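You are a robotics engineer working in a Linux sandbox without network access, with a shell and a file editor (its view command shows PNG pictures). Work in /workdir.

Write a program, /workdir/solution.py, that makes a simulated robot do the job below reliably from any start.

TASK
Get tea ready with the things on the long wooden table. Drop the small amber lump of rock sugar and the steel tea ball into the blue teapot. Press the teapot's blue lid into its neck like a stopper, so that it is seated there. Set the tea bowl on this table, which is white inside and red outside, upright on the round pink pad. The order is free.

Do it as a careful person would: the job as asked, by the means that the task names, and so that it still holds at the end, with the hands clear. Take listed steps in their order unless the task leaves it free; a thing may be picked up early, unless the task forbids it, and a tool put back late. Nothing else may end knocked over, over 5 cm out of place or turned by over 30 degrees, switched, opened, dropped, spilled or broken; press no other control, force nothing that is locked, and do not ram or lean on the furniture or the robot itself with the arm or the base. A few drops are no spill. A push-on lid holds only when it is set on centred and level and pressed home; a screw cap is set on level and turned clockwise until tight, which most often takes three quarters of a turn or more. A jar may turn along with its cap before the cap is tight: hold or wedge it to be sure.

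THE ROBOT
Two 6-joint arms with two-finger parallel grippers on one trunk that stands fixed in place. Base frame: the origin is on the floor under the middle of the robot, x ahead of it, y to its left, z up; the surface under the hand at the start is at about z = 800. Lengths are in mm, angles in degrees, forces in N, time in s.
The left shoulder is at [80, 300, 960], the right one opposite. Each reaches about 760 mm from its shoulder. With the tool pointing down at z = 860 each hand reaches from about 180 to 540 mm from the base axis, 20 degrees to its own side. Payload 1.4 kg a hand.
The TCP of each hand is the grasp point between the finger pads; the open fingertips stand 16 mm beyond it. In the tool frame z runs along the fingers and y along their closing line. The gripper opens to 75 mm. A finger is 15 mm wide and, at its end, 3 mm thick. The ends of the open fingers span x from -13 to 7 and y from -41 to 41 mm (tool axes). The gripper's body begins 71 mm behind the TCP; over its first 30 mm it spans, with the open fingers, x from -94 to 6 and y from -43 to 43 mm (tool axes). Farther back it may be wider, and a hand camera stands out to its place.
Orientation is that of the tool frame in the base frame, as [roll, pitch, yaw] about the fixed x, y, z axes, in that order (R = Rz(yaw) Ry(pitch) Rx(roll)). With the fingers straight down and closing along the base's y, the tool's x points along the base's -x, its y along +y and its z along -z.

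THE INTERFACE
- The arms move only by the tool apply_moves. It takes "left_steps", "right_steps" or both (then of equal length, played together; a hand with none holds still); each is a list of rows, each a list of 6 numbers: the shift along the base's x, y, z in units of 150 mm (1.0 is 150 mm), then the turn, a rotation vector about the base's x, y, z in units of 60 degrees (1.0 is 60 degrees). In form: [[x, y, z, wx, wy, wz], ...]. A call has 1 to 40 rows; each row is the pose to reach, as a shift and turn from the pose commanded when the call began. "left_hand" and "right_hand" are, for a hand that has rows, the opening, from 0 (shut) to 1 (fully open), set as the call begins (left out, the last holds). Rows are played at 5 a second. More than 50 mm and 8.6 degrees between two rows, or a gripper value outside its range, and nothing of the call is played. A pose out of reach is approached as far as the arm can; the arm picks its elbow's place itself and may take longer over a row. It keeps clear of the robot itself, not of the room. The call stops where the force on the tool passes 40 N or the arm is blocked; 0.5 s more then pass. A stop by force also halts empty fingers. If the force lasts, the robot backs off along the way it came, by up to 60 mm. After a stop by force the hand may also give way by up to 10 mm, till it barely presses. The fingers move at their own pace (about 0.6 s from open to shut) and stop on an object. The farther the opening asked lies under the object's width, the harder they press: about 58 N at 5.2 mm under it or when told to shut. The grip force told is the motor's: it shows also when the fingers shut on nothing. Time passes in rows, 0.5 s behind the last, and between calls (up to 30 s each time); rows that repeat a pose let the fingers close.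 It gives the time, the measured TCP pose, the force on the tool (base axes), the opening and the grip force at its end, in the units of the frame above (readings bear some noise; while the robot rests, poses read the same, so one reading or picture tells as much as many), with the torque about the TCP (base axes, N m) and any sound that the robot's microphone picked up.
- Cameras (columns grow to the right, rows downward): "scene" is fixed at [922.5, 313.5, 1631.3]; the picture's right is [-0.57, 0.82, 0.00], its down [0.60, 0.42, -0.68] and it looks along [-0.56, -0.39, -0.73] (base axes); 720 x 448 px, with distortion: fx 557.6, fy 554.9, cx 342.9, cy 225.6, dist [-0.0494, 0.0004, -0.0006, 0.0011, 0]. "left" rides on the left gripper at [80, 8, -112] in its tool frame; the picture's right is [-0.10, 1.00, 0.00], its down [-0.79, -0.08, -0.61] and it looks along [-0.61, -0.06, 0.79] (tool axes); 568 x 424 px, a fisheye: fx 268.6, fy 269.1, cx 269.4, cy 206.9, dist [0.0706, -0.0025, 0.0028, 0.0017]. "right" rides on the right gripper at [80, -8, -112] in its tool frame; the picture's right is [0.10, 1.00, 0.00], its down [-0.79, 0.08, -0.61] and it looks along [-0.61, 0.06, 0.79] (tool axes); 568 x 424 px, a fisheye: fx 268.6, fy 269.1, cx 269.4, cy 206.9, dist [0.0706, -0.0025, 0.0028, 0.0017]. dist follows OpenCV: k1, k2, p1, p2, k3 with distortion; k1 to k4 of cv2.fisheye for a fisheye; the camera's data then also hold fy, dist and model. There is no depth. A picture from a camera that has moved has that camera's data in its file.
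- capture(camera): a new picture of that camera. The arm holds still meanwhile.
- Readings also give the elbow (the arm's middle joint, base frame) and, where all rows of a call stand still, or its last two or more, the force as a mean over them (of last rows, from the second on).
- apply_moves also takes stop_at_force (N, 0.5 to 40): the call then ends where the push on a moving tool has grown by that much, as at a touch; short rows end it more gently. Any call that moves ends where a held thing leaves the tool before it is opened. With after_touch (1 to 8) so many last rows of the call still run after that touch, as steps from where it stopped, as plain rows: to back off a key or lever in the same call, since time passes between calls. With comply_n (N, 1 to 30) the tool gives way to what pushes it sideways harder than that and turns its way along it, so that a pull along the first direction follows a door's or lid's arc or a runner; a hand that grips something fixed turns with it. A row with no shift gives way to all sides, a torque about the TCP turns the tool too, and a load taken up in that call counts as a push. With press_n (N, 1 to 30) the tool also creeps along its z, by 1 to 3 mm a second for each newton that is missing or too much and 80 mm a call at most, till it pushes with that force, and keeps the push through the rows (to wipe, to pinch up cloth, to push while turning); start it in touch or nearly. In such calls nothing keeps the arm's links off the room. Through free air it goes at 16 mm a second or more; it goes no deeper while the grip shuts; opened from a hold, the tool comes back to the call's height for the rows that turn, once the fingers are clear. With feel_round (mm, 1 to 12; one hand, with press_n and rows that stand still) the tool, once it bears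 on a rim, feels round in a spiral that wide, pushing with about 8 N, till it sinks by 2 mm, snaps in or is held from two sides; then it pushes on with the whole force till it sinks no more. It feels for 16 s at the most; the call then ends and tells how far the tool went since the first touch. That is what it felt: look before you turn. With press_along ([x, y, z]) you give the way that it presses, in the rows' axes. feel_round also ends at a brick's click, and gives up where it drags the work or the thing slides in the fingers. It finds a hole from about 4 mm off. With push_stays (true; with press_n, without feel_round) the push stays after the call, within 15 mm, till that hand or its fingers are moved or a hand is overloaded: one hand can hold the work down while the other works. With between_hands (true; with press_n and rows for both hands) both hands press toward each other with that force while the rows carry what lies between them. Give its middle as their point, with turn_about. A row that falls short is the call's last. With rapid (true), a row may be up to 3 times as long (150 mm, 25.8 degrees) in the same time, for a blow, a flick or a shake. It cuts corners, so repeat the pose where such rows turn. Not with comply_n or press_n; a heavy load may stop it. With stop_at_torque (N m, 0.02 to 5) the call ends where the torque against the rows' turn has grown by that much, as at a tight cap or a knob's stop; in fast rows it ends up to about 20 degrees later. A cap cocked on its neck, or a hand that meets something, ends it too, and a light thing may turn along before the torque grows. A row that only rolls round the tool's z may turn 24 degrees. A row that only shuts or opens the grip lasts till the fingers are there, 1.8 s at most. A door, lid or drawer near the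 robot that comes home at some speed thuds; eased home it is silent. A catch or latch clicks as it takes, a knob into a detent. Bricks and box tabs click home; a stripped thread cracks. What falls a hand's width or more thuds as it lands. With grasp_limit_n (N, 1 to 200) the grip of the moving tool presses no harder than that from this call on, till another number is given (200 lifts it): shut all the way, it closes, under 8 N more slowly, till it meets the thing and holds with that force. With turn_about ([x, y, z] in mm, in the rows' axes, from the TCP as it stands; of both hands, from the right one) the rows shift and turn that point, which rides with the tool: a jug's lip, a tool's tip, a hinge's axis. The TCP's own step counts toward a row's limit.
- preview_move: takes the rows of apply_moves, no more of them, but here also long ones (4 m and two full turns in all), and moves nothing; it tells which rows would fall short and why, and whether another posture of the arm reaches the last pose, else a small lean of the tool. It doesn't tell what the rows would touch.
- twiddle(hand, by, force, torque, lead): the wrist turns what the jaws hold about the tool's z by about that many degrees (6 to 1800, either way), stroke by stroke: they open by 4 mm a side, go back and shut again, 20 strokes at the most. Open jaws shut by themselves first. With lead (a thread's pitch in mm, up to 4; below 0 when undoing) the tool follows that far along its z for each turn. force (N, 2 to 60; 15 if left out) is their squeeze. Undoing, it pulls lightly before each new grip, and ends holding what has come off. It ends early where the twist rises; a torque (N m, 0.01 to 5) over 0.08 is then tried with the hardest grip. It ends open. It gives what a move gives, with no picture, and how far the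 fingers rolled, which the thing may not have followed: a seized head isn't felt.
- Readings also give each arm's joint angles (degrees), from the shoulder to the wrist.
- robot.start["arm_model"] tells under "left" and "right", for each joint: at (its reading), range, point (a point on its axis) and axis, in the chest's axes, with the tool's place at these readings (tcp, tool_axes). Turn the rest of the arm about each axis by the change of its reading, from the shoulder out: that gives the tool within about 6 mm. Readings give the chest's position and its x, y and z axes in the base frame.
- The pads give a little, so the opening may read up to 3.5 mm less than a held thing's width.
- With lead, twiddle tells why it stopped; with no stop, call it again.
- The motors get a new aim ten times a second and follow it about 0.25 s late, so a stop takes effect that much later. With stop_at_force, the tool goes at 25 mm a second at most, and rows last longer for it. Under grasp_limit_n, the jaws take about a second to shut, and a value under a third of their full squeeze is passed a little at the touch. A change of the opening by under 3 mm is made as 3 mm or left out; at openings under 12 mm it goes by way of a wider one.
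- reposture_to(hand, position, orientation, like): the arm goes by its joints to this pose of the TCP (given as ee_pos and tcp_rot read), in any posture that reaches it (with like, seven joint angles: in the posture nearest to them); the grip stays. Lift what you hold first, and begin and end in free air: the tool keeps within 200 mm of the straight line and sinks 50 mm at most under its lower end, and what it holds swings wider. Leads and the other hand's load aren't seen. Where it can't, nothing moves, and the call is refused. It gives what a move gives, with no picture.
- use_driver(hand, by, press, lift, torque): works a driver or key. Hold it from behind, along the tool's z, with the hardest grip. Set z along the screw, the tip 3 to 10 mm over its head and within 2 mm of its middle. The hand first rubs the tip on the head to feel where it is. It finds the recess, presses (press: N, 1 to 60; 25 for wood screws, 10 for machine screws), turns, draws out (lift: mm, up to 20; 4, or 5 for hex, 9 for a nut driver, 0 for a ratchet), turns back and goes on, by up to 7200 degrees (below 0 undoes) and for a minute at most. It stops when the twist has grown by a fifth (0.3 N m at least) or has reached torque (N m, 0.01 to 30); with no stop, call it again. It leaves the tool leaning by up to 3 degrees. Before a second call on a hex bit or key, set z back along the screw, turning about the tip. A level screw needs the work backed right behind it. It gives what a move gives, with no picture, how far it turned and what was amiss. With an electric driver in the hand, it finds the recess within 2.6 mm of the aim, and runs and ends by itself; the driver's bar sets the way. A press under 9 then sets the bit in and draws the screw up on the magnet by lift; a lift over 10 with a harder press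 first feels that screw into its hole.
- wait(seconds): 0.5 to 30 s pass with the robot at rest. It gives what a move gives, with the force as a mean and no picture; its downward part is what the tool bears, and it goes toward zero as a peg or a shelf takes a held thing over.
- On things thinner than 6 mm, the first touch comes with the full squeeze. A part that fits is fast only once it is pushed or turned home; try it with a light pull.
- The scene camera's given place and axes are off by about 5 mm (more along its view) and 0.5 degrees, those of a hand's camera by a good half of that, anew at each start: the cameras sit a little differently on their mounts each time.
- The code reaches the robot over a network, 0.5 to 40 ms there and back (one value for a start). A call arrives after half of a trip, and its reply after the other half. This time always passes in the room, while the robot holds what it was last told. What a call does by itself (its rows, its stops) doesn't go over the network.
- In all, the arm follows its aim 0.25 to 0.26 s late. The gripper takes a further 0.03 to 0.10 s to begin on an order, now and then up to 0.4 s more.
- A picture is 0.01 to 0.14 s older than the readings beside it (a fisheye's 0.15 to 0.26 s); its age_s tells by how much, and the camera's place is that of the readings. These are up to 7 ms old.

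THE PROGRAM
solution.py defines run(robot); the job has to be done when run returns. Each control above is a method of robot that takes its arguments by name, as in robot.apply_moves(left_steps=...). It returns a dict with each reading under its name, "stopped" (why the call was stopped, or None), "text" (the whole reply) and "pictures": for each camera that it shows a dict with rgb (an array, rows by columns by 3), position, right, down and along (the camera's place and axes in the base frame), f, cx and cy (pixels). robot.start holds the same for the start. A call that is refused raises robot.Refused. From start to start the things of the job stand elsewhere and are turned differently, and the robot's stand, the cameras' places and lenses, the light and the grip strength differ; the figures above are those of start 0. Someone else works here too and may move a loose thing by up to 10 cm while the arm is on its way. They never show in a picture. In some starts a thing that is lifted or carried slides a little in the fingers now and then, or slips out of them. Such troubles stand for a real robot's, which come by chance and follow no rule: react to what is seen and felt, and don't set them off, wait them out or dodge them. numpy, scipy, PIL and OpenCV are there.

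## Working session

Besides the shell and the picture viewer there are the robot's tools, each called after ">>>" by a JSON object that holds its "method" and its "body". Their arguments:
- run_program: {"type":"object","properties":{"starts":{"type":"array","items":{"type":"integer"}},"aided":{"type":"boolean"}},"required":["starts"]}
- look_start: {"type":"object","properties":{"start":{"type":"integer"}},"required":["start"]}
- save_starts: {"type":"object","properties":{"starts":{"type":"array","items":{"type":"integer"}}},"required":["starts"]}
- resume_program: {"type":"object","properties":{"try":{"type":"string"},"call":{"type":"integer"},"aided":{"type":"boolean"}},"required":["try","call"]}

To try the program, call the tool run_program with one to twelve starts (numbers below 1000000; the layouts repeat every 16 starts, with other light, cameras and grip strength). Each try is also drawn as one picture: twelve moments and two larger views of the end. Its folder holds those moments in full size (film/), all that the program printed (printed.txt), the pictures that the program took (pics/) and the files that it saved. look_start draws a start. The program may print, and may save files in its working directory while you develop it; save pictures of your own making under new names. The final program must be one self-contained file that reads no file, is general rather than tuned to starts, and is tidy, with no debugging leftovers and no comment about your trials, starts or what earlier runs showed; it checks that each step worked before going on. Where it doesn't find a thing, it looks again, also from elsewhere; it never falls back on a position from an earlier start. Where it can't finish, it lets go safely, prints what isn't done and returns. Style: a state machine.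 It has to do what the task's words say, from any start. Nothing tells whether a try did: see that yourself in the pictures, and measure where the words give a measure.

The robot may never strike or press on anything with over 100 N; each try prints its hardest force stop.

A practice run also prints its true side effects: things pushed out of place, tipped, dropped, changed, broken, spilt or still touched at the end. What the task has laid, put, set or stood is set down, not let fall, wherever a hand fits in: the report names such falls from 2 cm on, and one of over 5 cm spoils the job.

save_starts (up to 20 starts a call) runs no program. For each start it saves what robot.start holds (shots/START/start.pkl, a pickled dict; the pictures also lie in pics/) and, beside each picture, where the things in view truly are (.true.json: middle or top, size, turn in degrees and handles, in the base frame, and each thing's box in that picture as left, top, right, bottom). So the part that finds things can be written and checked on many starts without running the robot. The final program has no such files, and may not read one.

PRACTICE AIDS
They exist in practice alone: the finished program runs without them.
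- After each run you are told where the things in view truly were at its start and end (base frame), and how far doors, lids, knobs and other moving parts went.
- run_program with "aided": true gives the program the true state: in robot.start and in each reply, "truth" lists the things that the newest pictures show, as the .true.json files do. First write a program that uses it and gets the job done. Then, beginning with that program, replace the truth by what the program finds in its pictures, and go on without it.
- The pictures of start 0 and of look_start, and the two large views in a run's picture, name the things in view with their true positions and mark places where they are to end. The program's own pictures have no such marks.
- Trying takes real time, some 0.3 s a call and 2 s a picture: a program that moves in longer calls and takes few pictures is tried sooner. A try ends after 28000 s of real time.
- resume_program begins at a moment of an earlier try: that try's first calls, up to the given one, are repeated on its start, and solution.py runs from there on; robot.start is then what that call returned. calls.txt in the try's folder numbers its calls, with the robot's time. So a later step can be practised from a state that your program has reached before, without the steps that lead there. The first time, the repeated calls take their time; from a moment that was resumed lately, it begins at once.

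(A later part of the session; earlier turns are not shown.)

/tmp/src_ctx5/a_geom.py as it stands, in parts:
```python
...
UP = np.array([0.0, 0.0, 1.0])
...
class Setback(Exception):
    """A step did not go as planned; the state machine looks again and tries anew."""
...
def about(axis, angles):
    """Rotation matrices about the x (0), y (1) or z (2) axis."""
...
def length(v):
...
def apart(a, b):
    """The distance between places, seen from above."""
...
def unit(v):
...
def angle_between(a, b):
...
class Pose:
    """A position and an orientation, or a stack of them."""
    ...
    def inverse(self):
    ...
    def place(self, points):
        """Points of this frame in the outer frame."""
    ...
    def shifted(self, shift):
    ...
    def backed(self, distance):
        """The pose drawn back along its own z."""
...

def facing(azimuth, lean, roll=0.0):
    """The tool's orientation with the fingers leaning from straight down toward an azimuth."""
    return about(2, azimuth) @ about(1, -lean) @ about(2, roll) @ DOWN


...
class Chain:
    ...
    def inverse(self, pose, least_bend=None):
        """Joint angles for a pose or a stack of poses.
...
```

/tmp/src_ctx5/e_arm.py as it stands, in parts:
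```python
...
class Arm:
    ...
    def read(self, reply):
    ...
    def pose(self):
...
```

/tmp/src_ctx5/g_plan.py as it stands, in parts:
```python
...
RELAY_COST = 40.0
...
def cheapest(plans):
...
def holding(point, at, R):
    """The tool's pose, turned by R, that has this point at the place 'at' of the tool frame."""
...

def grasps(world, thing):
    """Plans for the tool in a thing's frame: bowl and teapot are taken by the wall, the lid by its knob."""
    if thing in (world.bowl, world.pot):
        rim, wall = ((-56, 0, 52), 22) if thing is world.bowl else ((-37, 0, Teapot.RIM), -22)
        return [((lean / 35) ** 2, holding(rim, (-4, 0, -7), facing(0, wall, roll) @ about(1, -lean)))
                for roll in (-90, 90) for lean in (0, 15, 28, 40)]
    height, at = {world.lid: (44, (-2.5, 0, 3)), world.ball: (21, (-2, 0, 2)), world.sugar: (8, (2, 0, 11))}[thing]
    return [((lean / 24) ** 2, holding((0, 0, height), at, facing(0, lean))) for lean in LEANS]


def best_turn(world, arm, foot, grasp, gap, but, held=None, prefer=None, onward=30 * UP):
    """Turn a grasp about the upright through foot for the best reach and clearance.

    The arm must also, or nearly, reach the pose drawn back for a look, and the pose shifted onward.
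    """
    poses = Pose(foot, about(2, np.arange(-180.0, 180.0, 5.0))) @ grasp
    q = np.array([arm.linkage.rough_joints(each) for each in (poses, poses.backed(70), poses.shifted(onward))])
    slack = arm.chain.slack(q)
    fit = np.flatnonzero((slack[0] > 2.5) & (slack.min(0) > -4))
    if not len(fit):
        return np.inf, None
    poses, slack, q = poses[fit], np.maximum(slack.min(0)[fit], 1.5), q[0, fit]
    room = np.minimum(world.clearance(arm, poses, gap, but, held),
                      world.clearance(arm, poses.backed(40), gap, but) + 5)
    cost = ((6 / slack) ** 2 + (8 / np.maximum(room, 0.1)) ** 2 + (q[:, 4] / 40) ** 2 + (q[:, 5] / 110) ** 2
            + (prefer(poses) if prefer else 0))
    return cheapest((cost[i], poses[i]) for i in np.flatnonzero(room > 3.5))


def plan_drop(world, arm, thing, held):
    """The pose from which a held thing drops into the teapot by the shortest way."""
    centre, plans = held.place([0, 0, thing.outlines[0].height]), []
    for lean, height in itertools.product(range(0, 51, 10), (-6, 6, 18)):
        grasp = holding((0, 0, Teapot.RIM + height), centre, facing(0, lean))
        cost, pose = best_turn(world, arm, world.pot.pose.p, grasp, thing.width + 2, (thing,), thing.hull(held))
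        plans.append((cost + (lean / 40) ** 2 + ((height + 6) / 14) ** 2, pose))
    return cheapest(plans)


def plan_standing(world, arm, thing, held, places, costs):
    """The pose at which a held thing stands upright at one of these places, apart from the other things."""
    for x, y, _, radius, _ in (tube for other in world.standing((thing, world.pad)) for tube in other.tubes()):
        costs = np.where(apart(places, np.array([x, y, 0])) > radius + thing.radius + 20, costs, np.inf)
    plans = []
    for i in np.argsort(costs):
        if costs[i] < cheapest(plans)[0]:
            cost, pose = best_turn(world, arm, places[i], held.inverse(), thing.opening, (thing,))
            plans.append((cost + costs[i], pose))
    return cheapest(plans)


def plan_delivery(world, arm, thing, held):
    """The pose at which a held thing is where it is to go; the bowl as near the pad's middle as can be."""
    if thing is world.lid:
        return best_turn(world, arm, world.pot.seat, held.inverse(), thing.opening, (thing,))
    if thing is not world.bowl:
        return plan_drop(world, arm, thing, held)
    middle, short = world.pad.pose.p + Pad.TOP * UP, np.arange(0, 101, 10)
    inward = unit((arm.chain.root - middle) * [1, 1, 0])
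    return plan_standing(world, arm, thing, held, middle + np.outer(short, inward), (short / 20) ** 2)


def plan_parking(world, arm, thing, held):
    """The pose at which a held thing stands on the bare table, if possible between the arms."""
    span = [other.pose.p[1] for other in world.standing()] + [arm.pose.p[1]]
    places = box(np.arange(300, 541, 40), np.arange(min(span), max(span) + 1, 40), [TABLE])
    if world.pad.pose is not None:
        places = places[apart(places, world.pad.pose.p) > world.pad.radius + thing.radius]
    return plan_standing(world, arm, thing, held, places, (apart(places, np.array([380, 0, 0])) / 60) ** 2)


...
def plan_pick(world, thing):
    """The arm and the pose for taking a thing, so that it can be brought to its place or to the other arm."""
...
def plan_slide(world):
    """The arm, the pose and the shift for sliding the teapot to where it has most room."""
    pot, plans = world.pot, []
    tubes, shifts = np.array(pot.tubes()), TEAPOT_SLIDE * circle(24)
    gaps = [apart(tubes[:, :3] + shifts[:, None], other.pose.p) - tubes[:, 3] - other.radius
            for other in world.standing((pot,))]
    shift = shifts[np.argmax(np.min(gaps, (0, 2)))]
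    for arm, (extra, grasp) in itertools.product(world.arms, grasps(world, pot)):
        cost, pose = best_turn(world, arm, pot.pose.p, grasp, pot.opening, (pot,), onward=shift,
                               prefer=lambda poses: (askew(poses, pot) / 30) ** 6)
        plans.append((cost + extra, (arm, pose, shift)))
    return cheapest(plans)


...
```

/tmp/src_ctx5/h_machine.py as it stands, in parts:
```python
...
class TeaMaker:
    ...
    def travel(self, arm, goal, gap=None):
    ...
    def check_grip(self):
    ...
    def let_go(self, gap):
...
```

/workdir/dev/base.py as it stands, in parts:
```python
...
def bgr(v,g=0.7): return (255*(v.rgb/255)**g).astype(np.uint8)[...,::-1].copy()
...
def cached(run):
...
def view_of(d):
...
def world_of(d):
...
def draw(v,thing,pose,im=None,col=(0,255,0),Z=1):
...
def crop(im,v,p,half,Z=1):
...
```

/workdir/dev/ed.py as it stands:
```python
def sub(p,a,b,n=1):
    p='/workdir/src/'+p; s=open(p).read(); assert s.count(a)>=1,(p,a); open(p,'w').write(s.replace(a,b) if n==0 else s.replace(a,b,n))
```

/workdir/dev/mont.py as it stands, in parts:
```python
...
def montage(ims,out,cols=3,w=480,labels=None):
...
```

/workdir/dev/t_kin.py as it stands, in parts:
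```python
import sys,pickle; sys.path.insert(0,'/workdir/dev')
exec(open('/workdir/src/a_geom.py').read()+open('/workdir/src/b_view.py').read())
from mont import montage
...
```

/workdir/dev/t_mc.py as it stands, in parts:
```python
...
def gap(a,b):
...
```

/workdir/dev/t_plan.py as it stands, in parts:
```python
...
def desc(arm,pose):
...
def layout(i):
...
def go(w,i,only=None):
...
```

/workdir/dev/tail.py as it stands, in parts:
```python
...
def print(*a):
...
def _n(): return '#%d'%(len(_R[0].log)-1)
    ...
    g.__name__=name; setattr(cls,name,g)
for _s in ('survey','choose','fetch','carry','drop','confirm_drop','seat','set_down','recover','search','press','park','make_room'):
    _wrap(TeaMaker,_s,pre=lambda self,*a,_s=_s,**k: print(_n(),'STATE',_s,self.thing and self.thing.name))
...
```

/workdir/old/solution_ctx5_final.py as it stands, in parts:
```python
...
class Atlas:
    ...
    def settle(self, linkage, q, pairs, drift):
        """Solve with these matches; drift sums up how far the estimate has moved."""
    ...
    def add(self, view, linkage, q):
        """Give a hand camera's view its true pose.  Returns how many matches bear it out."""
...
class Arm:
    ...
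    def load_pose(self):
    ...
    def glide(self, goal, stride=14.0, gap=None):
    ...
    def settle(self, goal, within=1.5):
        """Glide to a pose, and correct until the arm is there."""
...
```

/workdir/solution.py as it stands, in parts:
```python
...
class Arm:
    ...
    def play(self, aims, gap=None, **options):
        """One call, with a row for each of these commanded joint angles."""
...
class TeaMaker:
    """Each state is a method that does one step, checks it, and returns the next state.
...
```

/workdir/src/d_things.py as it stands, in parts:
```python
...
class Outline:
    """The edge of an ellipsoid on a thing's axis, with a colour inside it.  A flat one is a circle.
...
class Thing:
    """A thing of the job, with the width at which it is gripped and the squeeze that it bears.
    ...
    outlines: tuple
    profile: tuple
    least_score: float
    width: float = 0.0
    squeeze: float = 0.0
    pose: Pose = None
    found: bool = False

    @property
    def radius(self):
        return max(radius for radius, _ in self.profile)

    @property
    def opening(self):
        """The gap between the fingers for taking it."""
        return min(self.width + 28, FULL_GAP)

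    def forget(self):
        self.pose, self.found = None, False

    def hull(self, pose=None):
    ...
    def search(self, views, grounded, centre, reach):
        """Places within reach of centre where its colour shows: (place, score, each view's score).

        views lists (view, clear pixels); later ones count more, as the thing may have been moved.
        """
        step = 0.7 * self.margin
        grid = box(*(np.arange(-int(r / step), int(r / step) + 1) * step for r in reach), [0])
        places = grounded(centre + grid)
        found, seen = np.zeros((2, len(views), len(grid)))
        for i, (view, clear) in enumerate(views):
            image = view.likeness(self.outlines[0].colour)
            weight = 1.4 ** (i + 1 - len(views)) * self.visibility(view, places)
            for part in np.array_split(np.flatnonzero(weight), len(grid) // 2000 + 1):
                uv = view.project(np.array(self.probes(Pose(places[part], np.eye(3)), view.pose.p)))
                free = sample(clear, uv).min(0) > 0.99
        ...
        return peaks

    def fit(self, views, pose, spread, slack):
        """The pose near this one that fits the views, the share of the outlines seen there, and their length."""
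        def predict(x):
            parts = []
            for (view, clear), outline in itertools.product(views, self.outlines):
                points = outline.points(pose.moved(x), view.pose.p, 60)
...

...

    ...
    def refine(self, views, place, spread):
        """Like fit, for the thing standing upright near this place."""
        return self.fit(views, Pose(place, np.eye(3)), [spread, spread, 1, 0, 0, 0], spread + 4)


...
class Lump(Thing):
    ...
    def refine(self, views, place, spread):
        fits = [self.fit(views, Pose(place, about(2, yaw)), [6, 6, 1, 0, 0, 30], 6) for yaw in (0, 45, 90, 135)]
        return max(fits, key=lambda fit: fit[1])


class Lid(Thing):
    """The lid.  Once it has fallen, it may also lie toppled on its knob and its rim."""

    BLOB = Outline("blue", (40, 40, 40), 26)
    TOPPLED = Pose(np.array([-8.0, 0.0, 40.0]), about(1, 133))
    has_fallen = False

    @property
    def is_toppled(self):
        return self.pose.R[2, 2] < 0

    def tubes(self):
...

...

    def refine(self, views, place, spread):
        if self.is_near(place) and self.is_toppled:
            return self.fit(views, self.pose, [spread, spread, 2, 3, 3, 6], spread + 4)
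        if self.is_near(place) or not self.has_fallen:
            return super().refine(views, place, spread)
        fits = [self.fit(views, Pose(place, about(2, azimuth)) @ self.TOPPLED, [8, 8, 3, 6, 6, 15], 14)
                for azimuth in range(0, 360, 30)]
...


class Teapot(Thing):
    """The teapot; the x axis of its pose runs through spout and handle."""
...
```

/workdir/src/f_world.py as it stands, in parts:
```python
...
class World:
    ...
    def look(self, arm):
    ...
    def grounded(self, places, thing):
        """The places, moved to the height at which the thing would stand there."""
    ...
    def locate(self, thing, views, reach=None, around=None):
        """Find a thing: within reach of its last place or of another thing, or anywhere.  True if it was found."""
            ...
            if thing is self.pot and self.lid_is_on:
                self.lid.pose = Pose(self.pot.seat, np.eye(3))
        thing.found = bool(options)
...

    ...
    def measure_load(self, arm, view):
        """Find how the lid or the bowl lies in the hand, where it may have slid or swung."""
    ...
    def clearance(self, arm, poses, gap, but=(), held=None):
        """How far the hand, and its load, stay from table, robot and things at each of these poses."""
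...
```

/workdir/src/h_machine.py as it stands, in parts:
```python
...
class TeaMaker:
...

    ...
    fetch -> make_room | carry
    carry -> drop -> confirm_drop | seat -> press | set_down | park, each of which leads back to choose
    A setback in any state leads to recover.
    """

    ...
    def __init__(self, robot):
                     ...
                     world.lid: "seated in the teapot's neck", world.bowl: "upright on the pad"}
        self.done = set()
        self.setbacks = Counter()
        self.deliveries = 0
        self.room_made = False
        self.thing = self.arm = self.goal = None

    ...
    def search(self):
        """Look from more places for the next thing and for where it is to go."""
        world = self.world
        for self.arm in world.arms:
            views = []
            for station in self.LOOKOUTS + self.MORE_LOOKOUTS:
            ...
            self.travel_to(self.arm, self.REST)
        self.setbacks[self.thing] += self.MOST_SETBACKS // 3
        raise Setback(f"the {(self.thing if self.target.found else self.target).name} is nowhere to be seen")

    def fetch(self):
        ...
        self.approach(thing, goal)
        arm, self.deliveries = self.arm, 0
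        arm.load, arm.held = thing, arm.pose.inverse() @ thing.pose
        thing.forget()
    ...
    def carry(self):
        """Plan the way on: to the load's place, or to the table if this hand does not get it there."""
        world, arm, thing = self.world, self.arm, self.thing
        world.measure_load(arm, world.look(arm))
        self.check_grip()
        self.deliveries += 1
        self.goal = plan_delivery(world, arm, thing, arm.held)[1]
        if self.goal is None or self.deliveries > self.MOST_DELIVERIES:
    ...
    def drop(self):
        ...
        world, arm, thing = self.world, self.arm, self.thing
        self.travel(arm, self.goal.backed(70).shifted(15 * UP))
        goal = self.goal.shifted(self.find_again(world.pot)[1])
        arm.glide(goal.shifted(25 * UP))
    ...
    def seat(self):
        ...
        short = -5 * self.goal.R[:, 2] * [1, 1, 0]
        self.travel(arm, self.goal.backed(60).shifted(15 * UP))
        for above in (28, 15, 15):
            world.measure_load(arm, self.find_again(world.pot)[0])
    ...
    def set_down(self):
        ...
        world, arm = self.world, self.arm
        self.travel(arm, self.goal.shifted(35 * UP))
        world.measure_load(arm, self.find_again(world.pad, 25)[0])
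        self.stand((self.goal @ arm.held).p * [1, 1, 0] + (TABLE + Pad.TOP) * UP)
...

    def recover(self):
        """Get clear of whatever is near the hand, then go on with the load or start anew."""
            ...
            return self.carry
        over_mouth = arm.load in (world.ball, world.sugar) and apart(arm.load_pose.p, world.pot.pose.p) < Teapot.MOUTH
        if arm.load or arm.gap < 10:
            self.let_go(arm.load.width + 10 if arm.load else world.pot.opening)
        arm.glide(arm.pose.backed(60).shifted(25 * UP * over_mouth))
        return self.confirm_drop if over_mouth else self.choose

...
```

```bash
cd /workdir && cat > /tmp/e2.py <<'E'
exec(open('/workdir/dev/ed.py').read())
sub('d_things.py','''    def fit(self, views, pose, spread, slack):
''','''    def fit(self, views, pose, spread, slack, more=()):
''')
sub('d_things.py','itertools.product(views, self.outlines):','itertools.product(views, self.outlines + more):')
sub('d_things.py','''    TOPPLED = Pose(''','''    PLUG_AND_KNOB = (Outline("white", (33, 33, 0.1), 0, slope=-89), Outline("blue", (10, 10, 10), 44))
    TOPPLED = Pose(''')
sub('d_things.py','[spread, spread, 2, 3, 3, 6], spread + 4)','[spread, spread, 2, 3, 3, 6], spread + 4, self.PLUG_AND_KNOB)')
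sub('d_things.py','[8, 8, 3, 6, 6, 15], 14)','[8, 8, 3, 6, 6, 15], 14, self.PLUG_AND_KNOB)')
sub('d_things.py','key=lambda fit: fit[1])\n\n\nclass Teapot','key=lambda fit: fit[1] ** 2 * fit[2])\n\n\nclass Teapot')
E
python3 /tmp/e2.py; cat > dev/t_top.py <<'E'
# toppled-lid finder on cached views: t_top.py run:first_call:last_call[:azimuth] ...
exec(open('/workdir/dev/base.py').read())
def az(p): return np.degrees(np.arctan2(p.R[1,2],p.R[0,2]))
ims=[];labs=[]
for a in sys.argv[1:]:
  r,c0,c1=a.split(':'); run=glob.glob('/workdir/runs/'+r)[0]; out=[]
  for d in cached(run):
    if not int(c0)<=d['call']<=int(c1): continue
    w=world_of(d); v=view_of(d); w.lid.forget(); w.lid.has_fallen=True; t0=time.time()
    fits=[]; f=w.lid.refine
    w.lid.refine=lambda *a:(fits.append(f(*a)),fits[-1])[1]
    ok=w.locate(w.lid,[v]); T=d['truth'].get('teapot lid')
    if ok:
        b=[x for x in fits if x[0] is w.lid.pose][0]
        out.append('%d%s:%s t%.0f az%.0f (%.2f %.1f)'%(d['call'],d['side'][0],'%.0fmm'%length(w.lid.pose.place([0,0,27])-T['centre']) if T else '?',angle_between(w.lid.pose.R[:,2],UP),az(w.lid.pose),b[1],b[2]))
        im=draw(v,w.lid,w.lid.pose,Z=3)
        if w.lid.is_toppled: im=draw(v,Thing('',Lid.PLUG_AND_KNOB,(),0),w.lid.pose,im,(0,255,255),3)
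        ims.append(crop(im,v,w.lid.pose.p,80,3)); labs.append(str(d['call']))
  print(a,' | '.join(out),flush=True)
montage(ims[:40],'/workdir/pics/m.png',8,200,labs[:40])
E
python3 dev/t_top.py 031_start1:212:286 031_start5:92:195
```

```text
031_start1:212:286 214s:5mm t137 az126 (0.58 3.0) | 219s:4mm t137 az127 (0.59 3.0) | 231r:345mm t126 az14 (0.36 0.4) | 233s:3mm t136 az131 (0.60 3.0) | 235r:10mm t136 az132 (0.54 2.0) | 236s:2mm t133 az131 (0.57 3.0) | 239s:2mm t133 az131 (0.57 3.0) | 241r:9mm t136 az131 (0.53 2.0) | 242s:3mm t134 az130 (0.61 3.0) | 245s:3mm t135 az129 (0.60 3.0) | 247l:5mm t149 az164 (0.64 2.8) | 257l:8mm t140 az142 (0.66 2.0) | 259l:5mm t136 az140 (0.84 0.8) | 262r:8mm t140 az152 (0.34 3.0) | 264r:433mm t126 az111 (0.37 1.4) | 266r:29mm t127 az-150 (0.43 0.9) | 268s:3mm t135 az130 (0.59 3.0) | 270l:16mm t151 az160 (0.71 2.3) | 280l:6mm t139 az142 (0.68 2.0) | 282l:10mm t142 az160 (0.65 0.8) | 285r:8mm t136 az131 (0.52 3.0)
031_start5:92:195 94s:15mm t148 az151 (0.54 3.0) | 97s:15mm t147 az137 (0.50 3.0) | 100s:16mm t148 az151 (0.53 3.0) | 105s:16mm t148 az151 (0.54 3.0) | 110s:15mm t146 az136 (0.53 3.0) | 112r:7mm t148 az138 (0.74 0.9) | 113s:16mm t148 az152 (0.53 3.0) | 116s:15mm t145 az139 (0.54 3.0) | 119s:16mm t148 az151 (0.52 3.0) | 124s:12mm t143 az131 (0.53 3.0) | 126r:7mm t135 az-171 (0.75 1.5) | 128r:16mm t142 az52 (0.42 1.3) | 136r:7mm t141 az-176 (0.52 1.6) | 143s:11mm t141 az25 (0.66 2.0) | 145r:7mm t126 az20 (0.36 2.2) | 146s:11mm t143 az26 (0.70 1.9) | 148r:10mm t130 az27 (0.39 2.1) | 149s:14mm t135 az-89 (0.42 1.1) | 155r:10mm t132 az25 (0.46 1.9) | 173r:30mm t107 az-133 (0.40 0.8) | 175s:12mm t141 az25 (0.61 2.0) | 177r:11mm t142 az13 (0.44 2.1) | 178s:13mm t144 az24 (0.51 2.8) | 181s:12mm t141 az25 (0.58 2.0) | 183r:9mm t136 az12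 (0.44 2.1) | 184s:14mm t145 az24 (0.54 2.8) | 187s:12mm t141 az25 (0.60 2.0) | 189r:10mm t141 az13 (0.42 2.1) | 190s:13mm t143 az24 (0.54 2.6) | 193s:12mm t140 az25 (0.60 2.0) | 195r:18mm t144 az21 (0.43 1.9)
```

View /workdir/pics/m.png

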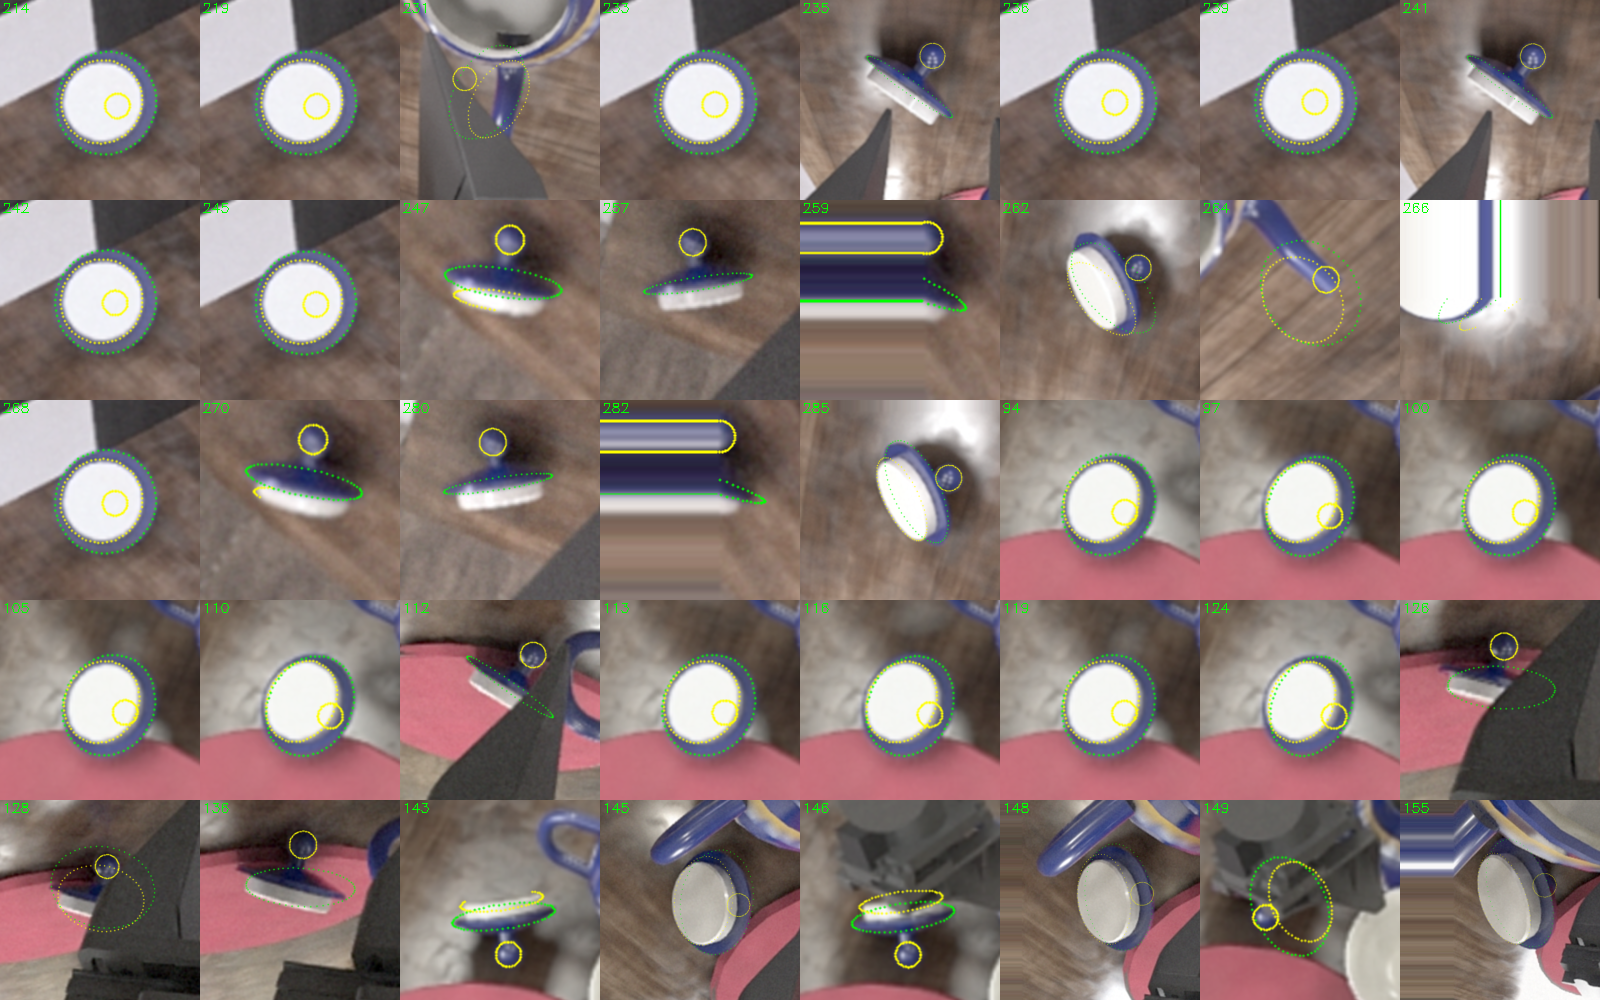

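```bash
cd /workdir && cat > /tmp/geo.py <<'E'
exec(open('/workdir/dev/base.py').read())
def az(p): return np.degrees(np.arctan2(p.R[1,2],p.R[0,2]))
sets=[('031_start1',(235,241,247,257,262,270,280,285,236),(346,-286,822),134),('031_start5',(143,145,148,155,177,183,189),(487,-95,822),25)]
ims=[]
for r,calls,c,a in sets:
    V=[d for d in cached('/workdir/runs/'+r) if d['call'] in calls]
    R=about(2,a)@about(1,133); P=Pose(np.array(c,float)-R[:,2]*27,R)
    for d in V:
        v=view_of(d); Z=4
        im=cv2.resize(bgr(v),None,fx=Z,fy=Z,interpolation=cv2.INTER_CUBIC)
        draw(v,Thing('',(Outline('blue',(41,41,.1),10),Outline('blue',(10,10,10),44)),(),0),P,im,(0,255,0),Z)
        draw(v,Thing('',(Outline('blue',(33,33,.1),0),),(),0),P,im,(0,0,255),Z)
        ims.append(crop(im,v,P.place([0,0,15]),60,Z))
montage(ims,'/workdir/pics/m.png',6,270,[str(i) for i in range(len(ims))])
E
python3 /tmp/geo.py
```

```text
(no output)
```

View /workdir/pics/m.png

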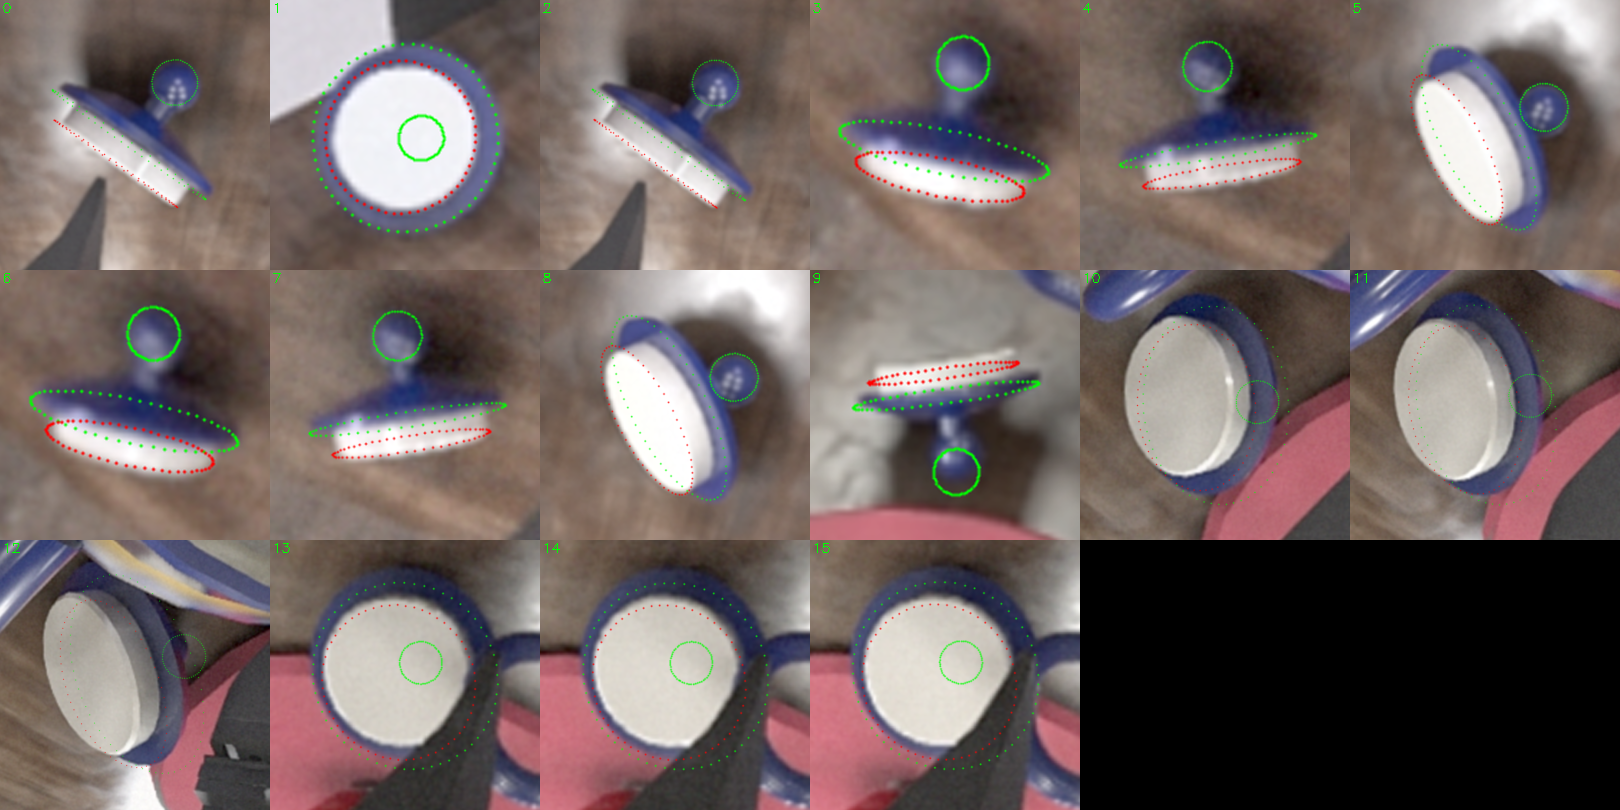

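```bash
cd /workdir && grep -n "np.eye(3))" src/*.py | cut -c1-170 && cat > /tmp/e3.py <<'E'
exec(open('/workdir/dev/ed.py').read())
import re
sub('a_geom.py','''def facing(''','''def upright(place):
    return Pose(place, np.eye(3))


def facing(''')
sub('d_things.py','Pose(places[part], np.eye(3))','upright(places[part])')
sub('d_things.py','Pose(place, np.eye(3))','upright(place)')
sub('f_world.py','Pose(self.pot.seat, np.eye(3))','upright(self.pot.seat)',0)
sub('d_things.py','(33, 33, 0.1), 0','(31, 31, 0.1), 0')
sub('d_things.py','''    has_fallen = False

    @property
    def is_toppled(self):
        return self.pose.R[2, 2] < 0
''','''    PROPPED = upright(np.array([31.0, 0.0, 2.0])) @ Pose(np.zeros(3), about(1, 40)) @ upright(np.array([-31.0, 0, 0]))
    has_fallen = False
''')
sub('d_things.py','''    def forget(self):''','''    @property
    def is_toppled(self):
        return self.pose.R[2, 2] < 0

    def forget(self):''')
sub('g_plan.py','''def grasps(world, thing):
    """Plans for the tool in a thing's frame: bowl and teapot are taken by the wall, the lid by its knob."""
''','''def rim_pinch(roll, slant=0):
    """The tool in the lid's frame, with one finger on its plug and one on its dome."""
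    return holding((-30, 0, 12), (-2.5, 0, 0), facing(0, 90 + slant, roll))


def grasps(world, thing):
    """Plans for the tool in a thing's frame: bowl and teapot are taken by the wall, the lid by its knob."""
    if thing.is_toppled:
        return [((slant / 12) ** 2, rim_pinch(roll, slant)) for roll in (-90, 90) for slant in (0, 12, 24, 36)]
''')
sub('g_plan.py','''    """Turn a grasp about the upright through foot for the best reach and clearance.''','''    """Turn a grasp about the z axis of the pose foot for the best reach and clearance.''')
sub('g_plan.py','''    poses = Pose(foot, about(2, np.arange(-180.0, 180.0, 5.0))) @ grasp''','''    poses = Pose(foot.p, foot.R @ about(2, np.arange(-180.0, 180.0, 5.0))) @ grasp''')
sub('g_plan.py','best_turn(world, arm, world.pot.pose.p,','best_turn(world, arm, world.pot.pose,')
sub('g_plan.py','best_turn(world, arm, places[i],','best_turn(world, arm, upright(places[i]),')
sub('g_plan.py','best_turn(world, arm, world.pot.seat,','best_turn(world, arm, upright(world.pot.seat),')
sub('g_plan.py','best_turn(world, arm, pot.pose.p,','best_turn(world, arm, pot.pose,')
sub('g_plan.py','''    plans = []
    for arm, (extra, grasp) in itertools.product(world.arms, grasps(world, thing)):
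        cost, pose = best_turn(world, arm, thing.pose.p, grasp, thing.opening, (thing,),
                               prefer=square if thing is world.sugar else None)
        if cost + extra < cheapest(plans)[0]:
            onward = min(plan_delivery(world, arm, thing, grasp.inverse())[0], RELAY_COST)
            plans.append((cost + extra + onward, (arm, pose)))
''','''    def steep(poses):
        return (angle_between(poses.R[..., 2], -UP) / 30) ** 4

    plans, prefer = [], steep if thing.is_toppled else square if thing is world.sugar else None
    for arm, (extra, grasp) in itertools.product(world.arms, grasps(world, thing)):
        cost, pose = best_turn(world, arm, thing.pose, grasp, thing.opening, (thing,), prefer=prefer)
        if cost + extra < cheapest(plans)[0]:
            onward = 0 if thing.is_toppled else plan_delivery(world, arm, thing, grasp.inverse())[0]
            plans.append((cost + extra + min(onward, RELAY_COST), (arm, pose)))
''')
sub('h_machine.py','''    carry -> drop -> confirm_drop | seat -> press | set_down | park, each of which leads back to choose
''','''    carry -> drop -> confirm_drop | seat -> press | set_down | park | turn_over, and each on to choose
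''')
sub('h_machine.py','''        self.done = set()
''','''        self.done, self.lost_over_teapot = set(), set()
''')
sub('h_machine.py','''        self.room_made = False
''','''        self.room_made = self.was_toppled = False
''')
sub('h_machine.py','''        """Look from more places for the next thing and for where it is to go."""''','''        """Look from more places for the next thing and for where it is to go.

        What was lost over the teapot's mouth and is nowhere on the table has fallen in.
        """''')
sub('h_machine.py','''        self.setbacks[self.thing] += self.MOST_SETBACKS // 3
''','''        if self.thing in self.lost_over_teapot:
            self.done.add(self.thing)
            return self.choose
        self.setbacks[self.thing] += self.MOST_SETBACKS // 3
''')
sub('h_machine.py','''        arm, self.deliveries = self.arm, 0
''','''        arm, self.deliveries, self.was_toppled = self.arm, 0, thing.is_toppled
        self.lost_over_teapot.discard(thing)
''')
sub('h_machine.py','''        world, arm, thing = self.world, self.arm, self.thing
        world.measure_load(arm, world.look(arm))
''','''        world, arm, thing = self.world, self.arm, self.thing
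        if self.was_toppled:
            return self.turn_over
        world.measure_load(arm, world.look(arm))
''')
sub('h_machine.py','''        self.travel(arm, self.goal.backed(70).shifted(15 * UP))
''','''        self.travel(arm, self.goal.shifted(45 * UP))
''')
sub('h_machine.py','''        self.travel(arm, self.goal.backed(60).shifted(15 * UP))
        for above in (28, 15, 15):''','''        self.travel(arm, self.goal.shifted(35 * UP))
        for above in (24, 15, 15):''')
sub('h_machine.py','''    def recover(self):''','''    def turn_over(self):
        """Prop the lid, which is pinched by its rim, on the edge of its plug, and let it sink onto its foot."""
        world, arm = self.world, self.arm
        arm.held = rim_pinch(90 * np.sign(arm.held.R[1, 2])).inverse()
        goal = plan_parking(world, arm, world.lid, arm.held @ Lid.PROPPED.inverse())[1]
        if goal is None:
            raise Setback("there is no free place for the lid")
        self.travel(arm, goal.shifted(25 * UP))
        arm.settle(goal, 2.5)
        self.check_grip()
        self.let_go(arm.gap + 10)
        arm.glide(goal.shifted(-40 * unit(goal.R[:, 2] * [1, 1, 0])), 6)
        arm.glide(arm.pose.backed(50))
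        return self.choose

    def recover(self):''')
sub('h_machine.py','''        over_mouth = arm.load in (world.ball, world.sugar) and apart(arm.load_pose.p, world.pot.pose.p) < Teapot.MOUTH
''','''        over_teapot = arm.load in (world.ball, world.sugar) and apart(arm.load_pose.p, world.pot.pose.p) < 90
        if over_teapot:
            self.lost_over_teapot.add(arm.load)
        world.lid.has_fallen |= self.thing is world.lid and not world.lid.found
''')
sub('h_machine.py','''25 * UP * over_mouth))
        return self.confirm_drop if over_mouth else self.choose''','''25 * UP * over_teapot))
        return self.choose''')
E
python3 /tmp/e3.py; sed -i "s/'park','make_room')/'park','make_room','turn_over')/" dev/tail.py; cat > /tmp/t.py <<'E'
exec(open('/workdir/dev/base.py').read())
for r in (-90,90): print(r, rim_pinch(r).inverse().R[1,2], rim_pinch(r).R[:,2], rim_pinch(r).p)
print(Lid.PROPPED)
E
python3 /tmp/t.py; cat dev/t_mc.py
```

```text
src/d_things.py:110:                uv = view.project(np.array(self.probes(Pose(places[part], np.eye(3)), view.pose.p)))
src/d_things.py:143:        return self.fit(views, Pose(place, np.eye(3)), [spread, spread, 1, 0, 0, 0], spread + 4)
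src/f_world.py:92:                self.lid.pose = Pose(self.pot.seat, np.eye(3))
src/f_world.py:100:                thing.pose, thing.found = Pose(self.pot.seat, np.eye(3)), True
-90 1.0 [ 1.  0. -0.] [-30.    2.5  12. ]
90 -1.0 [ 1.  0. -0.] [-30.   -2.5  12. ]
Pose(p=array([ 7.25,  0.  , 21.93]), R=array([[ 0.77,  0.  ,  0.64],
       [ 0.  ,  1.  ,  0.  ],
       [-0.64,  0.  ,  0.77]]))
# planner on layouts with one thing shifted: t_mc.py seed count
exec(open('/workdir/dev/t_plan.py').read().split("if __name__")[0])
def gap(a,b):
    def discs(t):
        d=[(t.pose.p,{'teapot':66,'pad':163}.get(t.name,t.radius))]
        if t.name=='teapot': d+=[(p,8) for p in t.pose.place(box((-112,-96,-80,80,96,112),[0],[0]))]
        return d
    return min(apart(p,q)-r-s for p,r in discs(a) for q,s in discs(b))
def sample_layout(seed):
    rng=np.random.default_rng(seed); i=seed%16; w=layout(i)
    for _ in range(200):
        t=w.things[rng.integers(1,6)]; old=t.pose; a=rng.uniform(0,2*np.pi)
        t.pose=old.shifted(rng.uniform(50,100)*np.array([np.cos(a),np.sin(a),0]))
        if t.pose.p[0]>215+t.radius and min(gap(t,o) for o in w.things if o is not t)>8: return w,t
        t.pose=old
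def try_thing(w,th):
    old=th.pose
    for relay in range(2):
        ch=plan_pick(w,th)[1]
        if ch is None and not getattr(w,'slid',0) and apart(th.pose.p,w.pot.pose.p)<130+th.radius:
            sl=plan_slide(w)[1]
            if sl: w.slid=1; w.pot.pose=w.pot.pose.shifted(sl[2]); print('  slide',sl[0].side,desc(sl[0],sl[1]),sl[2].round()); ch=plan_pick(w,th)[1]
        if ch is None: th.pose=old; return 'nopick'
        arm,pose=ch
        held=pose.inverse()@th.pose
        c,p2=plan_delivery(w,arm,th,held)
        if p2 is not None:
            th.pose={w.lid:Pose(w.pot.seat,np.eye(3)),w.bowl:p2@held}.get(th); return 'ok' if not relay else 'ok-relay'
        c,p2=plan_parking(w,arm,th,held)
        if p2 is None: th.pose=old; return 'nopark'
        th.pose=p2@held
    th.pose=old; return 'nodeliver'
if __name__=='__main__':
  for seed in range(int(sys.argv[1]),int(sys.argv[1])+int(sys.argv[2])):
    w,t=sample_layout(seed); left=[w.ball,w.sugar,w.bowl,w.lid]; res={}; p=t.pose.p.round()[:2]; t0=time.time()
    for rnd in range(2):
        for th in list(left):
            r=try_thing(w,th); res.setdefault(th.name,[]).append(r)
            if r.startswith('ok'): left.remove(th)
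        if not left: break
    print(seed,seed%16,'FAIL' if left else 'ok',t.name,p,{k:v for k,v in res.items() if v!=['ok']},[(th.name,th.pose.p.round()[:2],'potgap %.0f'%gap(th,w.pot)) for th in left],'%.0fs'%(time.time()-t0),flush=True)
```

```bash
cd /workdir && python3 - <<'E'
exec(open('/workdir/dev/ed.py').read())
sub('h_machine.py','rim_pinch(90 * np.sign','rim_pinch(-90 * np.sign')
E
cat > dev/t_mctop.py <<'E'
# planner on toppled lids: t_mctop.py seed count
exec(open('/workdir/dev/t_mc.py').read().split("if __name__")[0])
from collections import Counter
C=Counter()
for seed in range(int(sys.argv[1]),int(sys.argv[1])+int(sys.argv[2])):
    rng=np.random.default_rng(seed); w=layout(seed%16); w.ball.pose=w.sugar.pose=None
    while 1:
        a=rng.uniform(0,2*np.pi); p=w.pot.pose.p+rng.uniform(100,220)*np.array([np.cos(a),np.sin(a),0]); az=rng.uniform(-180,180)
        w.lid.pose=Pose(w.grounded(p,w.sugar),about(2,az))@Lid.TOPPLED
        if p[0]>260 and min(gap(w.lid,o) for o in (w.pot,w.bowl))>0: break
    t0=time.time(); c,ch=plan_pick(w,w.lid); g=gap(w.lid,w.pot)
    if ch is None: C['nopick']+=1; print(seed,'NOPICK',p.round()[:2],'az %.0f potgap %.0f bowlgap %.0f'%(az,g,gap(w.lid,w.bowl)),'pot dir %.0f'%((np.degrees(a)+180-az+180)%360-180),flush=True); continue
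    arm,pose=ch; held=pose.inverse()@w.lid.pose; slant=np.degrees(np.arcsin(held.R[2,2]))
    held=rim_pinch(-90*np.sign(held.R[1,2])).inverse(); w.lid.pose=None
    c2,goal=plan_parking(w,arm,w.lid,held@Lid.PROPPED.inverse())
    C['slant %.0f'%slant if goal else 'nopark']+=1
    if goal is None or seed%8==0: print(seed,p.round()[:2],'az %.0f'%az,arm.side,'slant %.0f'%slant,desc(arm,pose),'|',goal and desc(arm,goal),'%.1fs'%(time.time()-t0),flush=True)
print(C)
E
python3 dev/t_mctop.py 0 100
```

```text
Traceback (most recent call last):
  File "/workdir/dev/t_mctop.py", line 2, in <module>
    exec(open('/workdir/dev/t_mc.py').read().split("if __name__")[0])
    ~~~~^^^^^^^^^^^^^^^^^^^^^^^^^^^^^^^^^^^^^^^^^^^^^^^^^^^^^^^^^^^^^
  File "<string>", line 2
    exec(open('/workdir/dev/t_plan.py').read().split("
                                                     ^
SyntaxError: unterminated string literal (detected at line 2)
```

```bash
cd /workdir && sed -i "2s/.*/exec(open('\/workdir\/dev\/t_mc.py').read().rsplit('if __name__',1)[0])/" dev/t_mctop.py && python3 dev/t_mctop.py 0 100
```

```text
0 [406. -45.] az -165 right slant 12 lean 31 yaw  12 roll  -63 slack 40 | lean 50 yaw -11 roll   81 slack 26 0.1s
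4 [ 671. -311.] az 171 right slant 12 lean 32 yaw  -9 roll   89 slack 18 | None 0.1s
7 NOPICK [273.  46.] az 99 potgap 102 bowlgap 12 pot dir -54
8 [368. 268.] az -65 right slant 12 lean 40 yaw  -6 roll   49 slack 14 | lean 50 yaw  24 roll  -68 slack 33 0.1s
9 NOPICK [512. -29.] az 37 potgap 26 bowlgap 162 pot dir 96
14 NOPICK [551. -46.] az 73 potgap 17 bowlgap 157 pot dir 46
16 [391. 197.] az -172 left slant 12 lean 31 yaw -15 roll   56 slack 36 | lean 50 yaw  11 roll  -81 slack 37 0.2s
17 NOPICK [ 537. -229.] az 21 potgap 10 bowlgap 151 pot dir 103
20 [ 491. -101.] az -136 right slant 12 lean 32 yaw   3 roll  -99 slack 19 | None 0.1s
24 [398. 205.] az 27 left slant 24 lean 28 yaw  28 roll   46 slack 29 | lean 50 yaw -17 roll   75 slack 12 0.1s
30 NOPICK [429. 179.] az -36 potgap 5 bowlgap 69 pot dir -26
31 [509.  60.] az 62 left slant 24 lean 23 yaw  20 roll   -2 slack 12 | None 0.1s
32 NOPICK [582. 198.] az -44 potgap 44 bowlgap 181 pot dir -78
33 NOPICK [465.  41.] az -51 potgap 15 bowlgap 71 pot dir -38
36 [ 582. -120.] az 142 right slant 12 lean 32 yaw  24 roll  -31 slack 16 | None 0.1s
40 [ 447. -107.] az 159 left slant 12 lean 31 yaw -17 roll   59 slack 20 | lean 50 yaw  25 roll  -67 slack 15 0.2s
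44 NOPICK [614. 278.] az -34 potgap 22 bowlgap 139 pot dir -102
48 [ 431. -113.] az 131 left slant 12 lean 31 yaw  -8 roll   84 slack 27 | lean 50 yaw  11 roll  -81 slack 37 0.1s
50 NOPICK [ 513. -313.] az 17 potgap 49 bowlgap 189 pot dir 86
52 [ 394. -366.] az 7 right slant 36 lean 10 yaw  10 roll   66 slack 29 | None 0.1s
56 [444. -88.] az -95 right slant 12 lean 31 yaw -27 roll   26 slack 30 | lean 50 yaw  24 roll  -68 slack 33 0.1s
60 NOPICK [723. 175.] az 18 potgap 88 bowlgap 226 pot dir 158
63 [579. 111.] az -4 left slant 36 lean 49 yaw  47 roll   36 slack  8 | None 0.1s
64 [645.  -2.] az -156 right slant 12 lean 31 yaw   6 roll   92 slack  7 | lean 50 yaw  24 roll  -68 slack 32 0.1s
65 NOPICK [625. -82.] az -45 potgap 51 bowlgap 182 pot dir -118
68 [ 368. -409.] az 69 right slant 12 lean 31 yaw  31 roll   17 slack 32 | None 0.1s
71 NOPICK [611. 241.] az -44 potgap 85 bowlgap 243 pot dir -122
72 NOPICK [610. 197.] az -68 potgap 81 bowlgap 201 pot dir -71
79 NOPICK [515.  69.] az 152 potgap 9 bowlgap 155 pot dir -1
80 [351. -40.] az -99 right slant 12 lean 31 yaw -21 roll   43 slack 40 | lean 50 yaw  24 roll  -68 slack 32 0.1s
84 [ 497. -461.] az 90 right slant 24 lean 41 yaw  -3 roll  -42 slack 41 | None 0.1s
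88 [520. 252.] az 68 left slant 12 lean 36 yaw  35 roll   19 slack 17 | lean 50 yaw -17 roll   75 slack 12 0.1s
92 NOPICK [634. 218.] az -108 potgap 15 bowlgap 150 pot dir -57
95 [522. 286.] az 105 left slant 12 lean 31 yaw  30 roll   -8 slack 20 | None 0.1s
96 [ 467. -131.] az 17 right slant 36 lean 28 yaw -27 roll  100 slack 18 | lean 50 yaw -11 roll   81 slack 26 0.1s
Counter({'slant 12': 43, 'slant 24': 18, 'nopick': 15, 'slant 36': 11, 'nopark': 9, 'slant -0': 4})
```

```bash
cd /workdir && python3 - <<'E'
exec(open('/workdir/dev/ed.py').read())
sub('d_things.py','''upright(np.array([31.0, 0.0, 2.0])) @ Pose(np.zeros(3), about(1, 40)) @ upright(np.array([-31.0, 0, 0]))''','''Pose(np.array([9.0, 0.0, 24.0]), about(1, 45))''')
sub('g_plan.py','np.arange(300, 541, 40)','np.arange(270, 541, 30)')
sub('g_plan.py','np.arange(min(span), max(span) + 1, 40)','np.arange(min(span), max(span) + 1, 30)')
E
python3 dev/t_mctop.py 0 100 | grep -v "NOPICK\|lean 45 yaw"
cat > dev/topple.py <<'E'

# ---- dev only: lid alone; it is first let fall on its side ----
_rng=np.random.default_rng(int(abs(__import__('os').getpid())))
_left=[2]
_init=TeaMaker.__init__
def _i(self,robot): _init(self,robot); w=self.world; self.done|={w.ball,w.sugar}; del self.jobs[w.bowl]
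TeaMaker.__init__=_i
_carry=TeaMaker.carry
def _c(self):
    w,arm=self.world,self.arm
    if not _left[0] or self.was_toppled: return _carry(self)
    w.measure_load(arm,w.look(arm))
    for tilt,spin in [(t,s) for t in (110,100,90,80) for s in _rng.permutation(np.arange(0,360,20))]:
        lie=Pose(np.array([0,0,_rng.uniform(48,85)]),about(1,tilt)@about(2,spin))
        if angle_between((lie@arm.held.inverse()).R[:,2],-UP)>72: continue
        goal=plan_parking(w,arm,w.lid,arm.held@lie.inverse())[1]
        if goal: break
    else: print('NO TOPPLE'); _left[0]=0; return _carry(self)
    _left[0]-=1
    self.travel(arm,goal); print(_n(),'INJECT topple',tilt,arm.load_pose.p)
    arm.play([arm.aim]*4,60); arm.glide(arm.pose.backed(50)); arm.play([arm.aim]*6,0)
    raise Setback('injected loss')
_c.__name__='carry'; TeaMaker.carry=_c
E
cat src/[a-z]_*.py dev/tail.py dev/topple.py > solution.py; python3 -m py_compile solution.py
```

```text
Counter({'slant 12': 48, 'slant 24': 20, 'nopick': 15, 'slant 36': 13, 'slant -0': 4})
```

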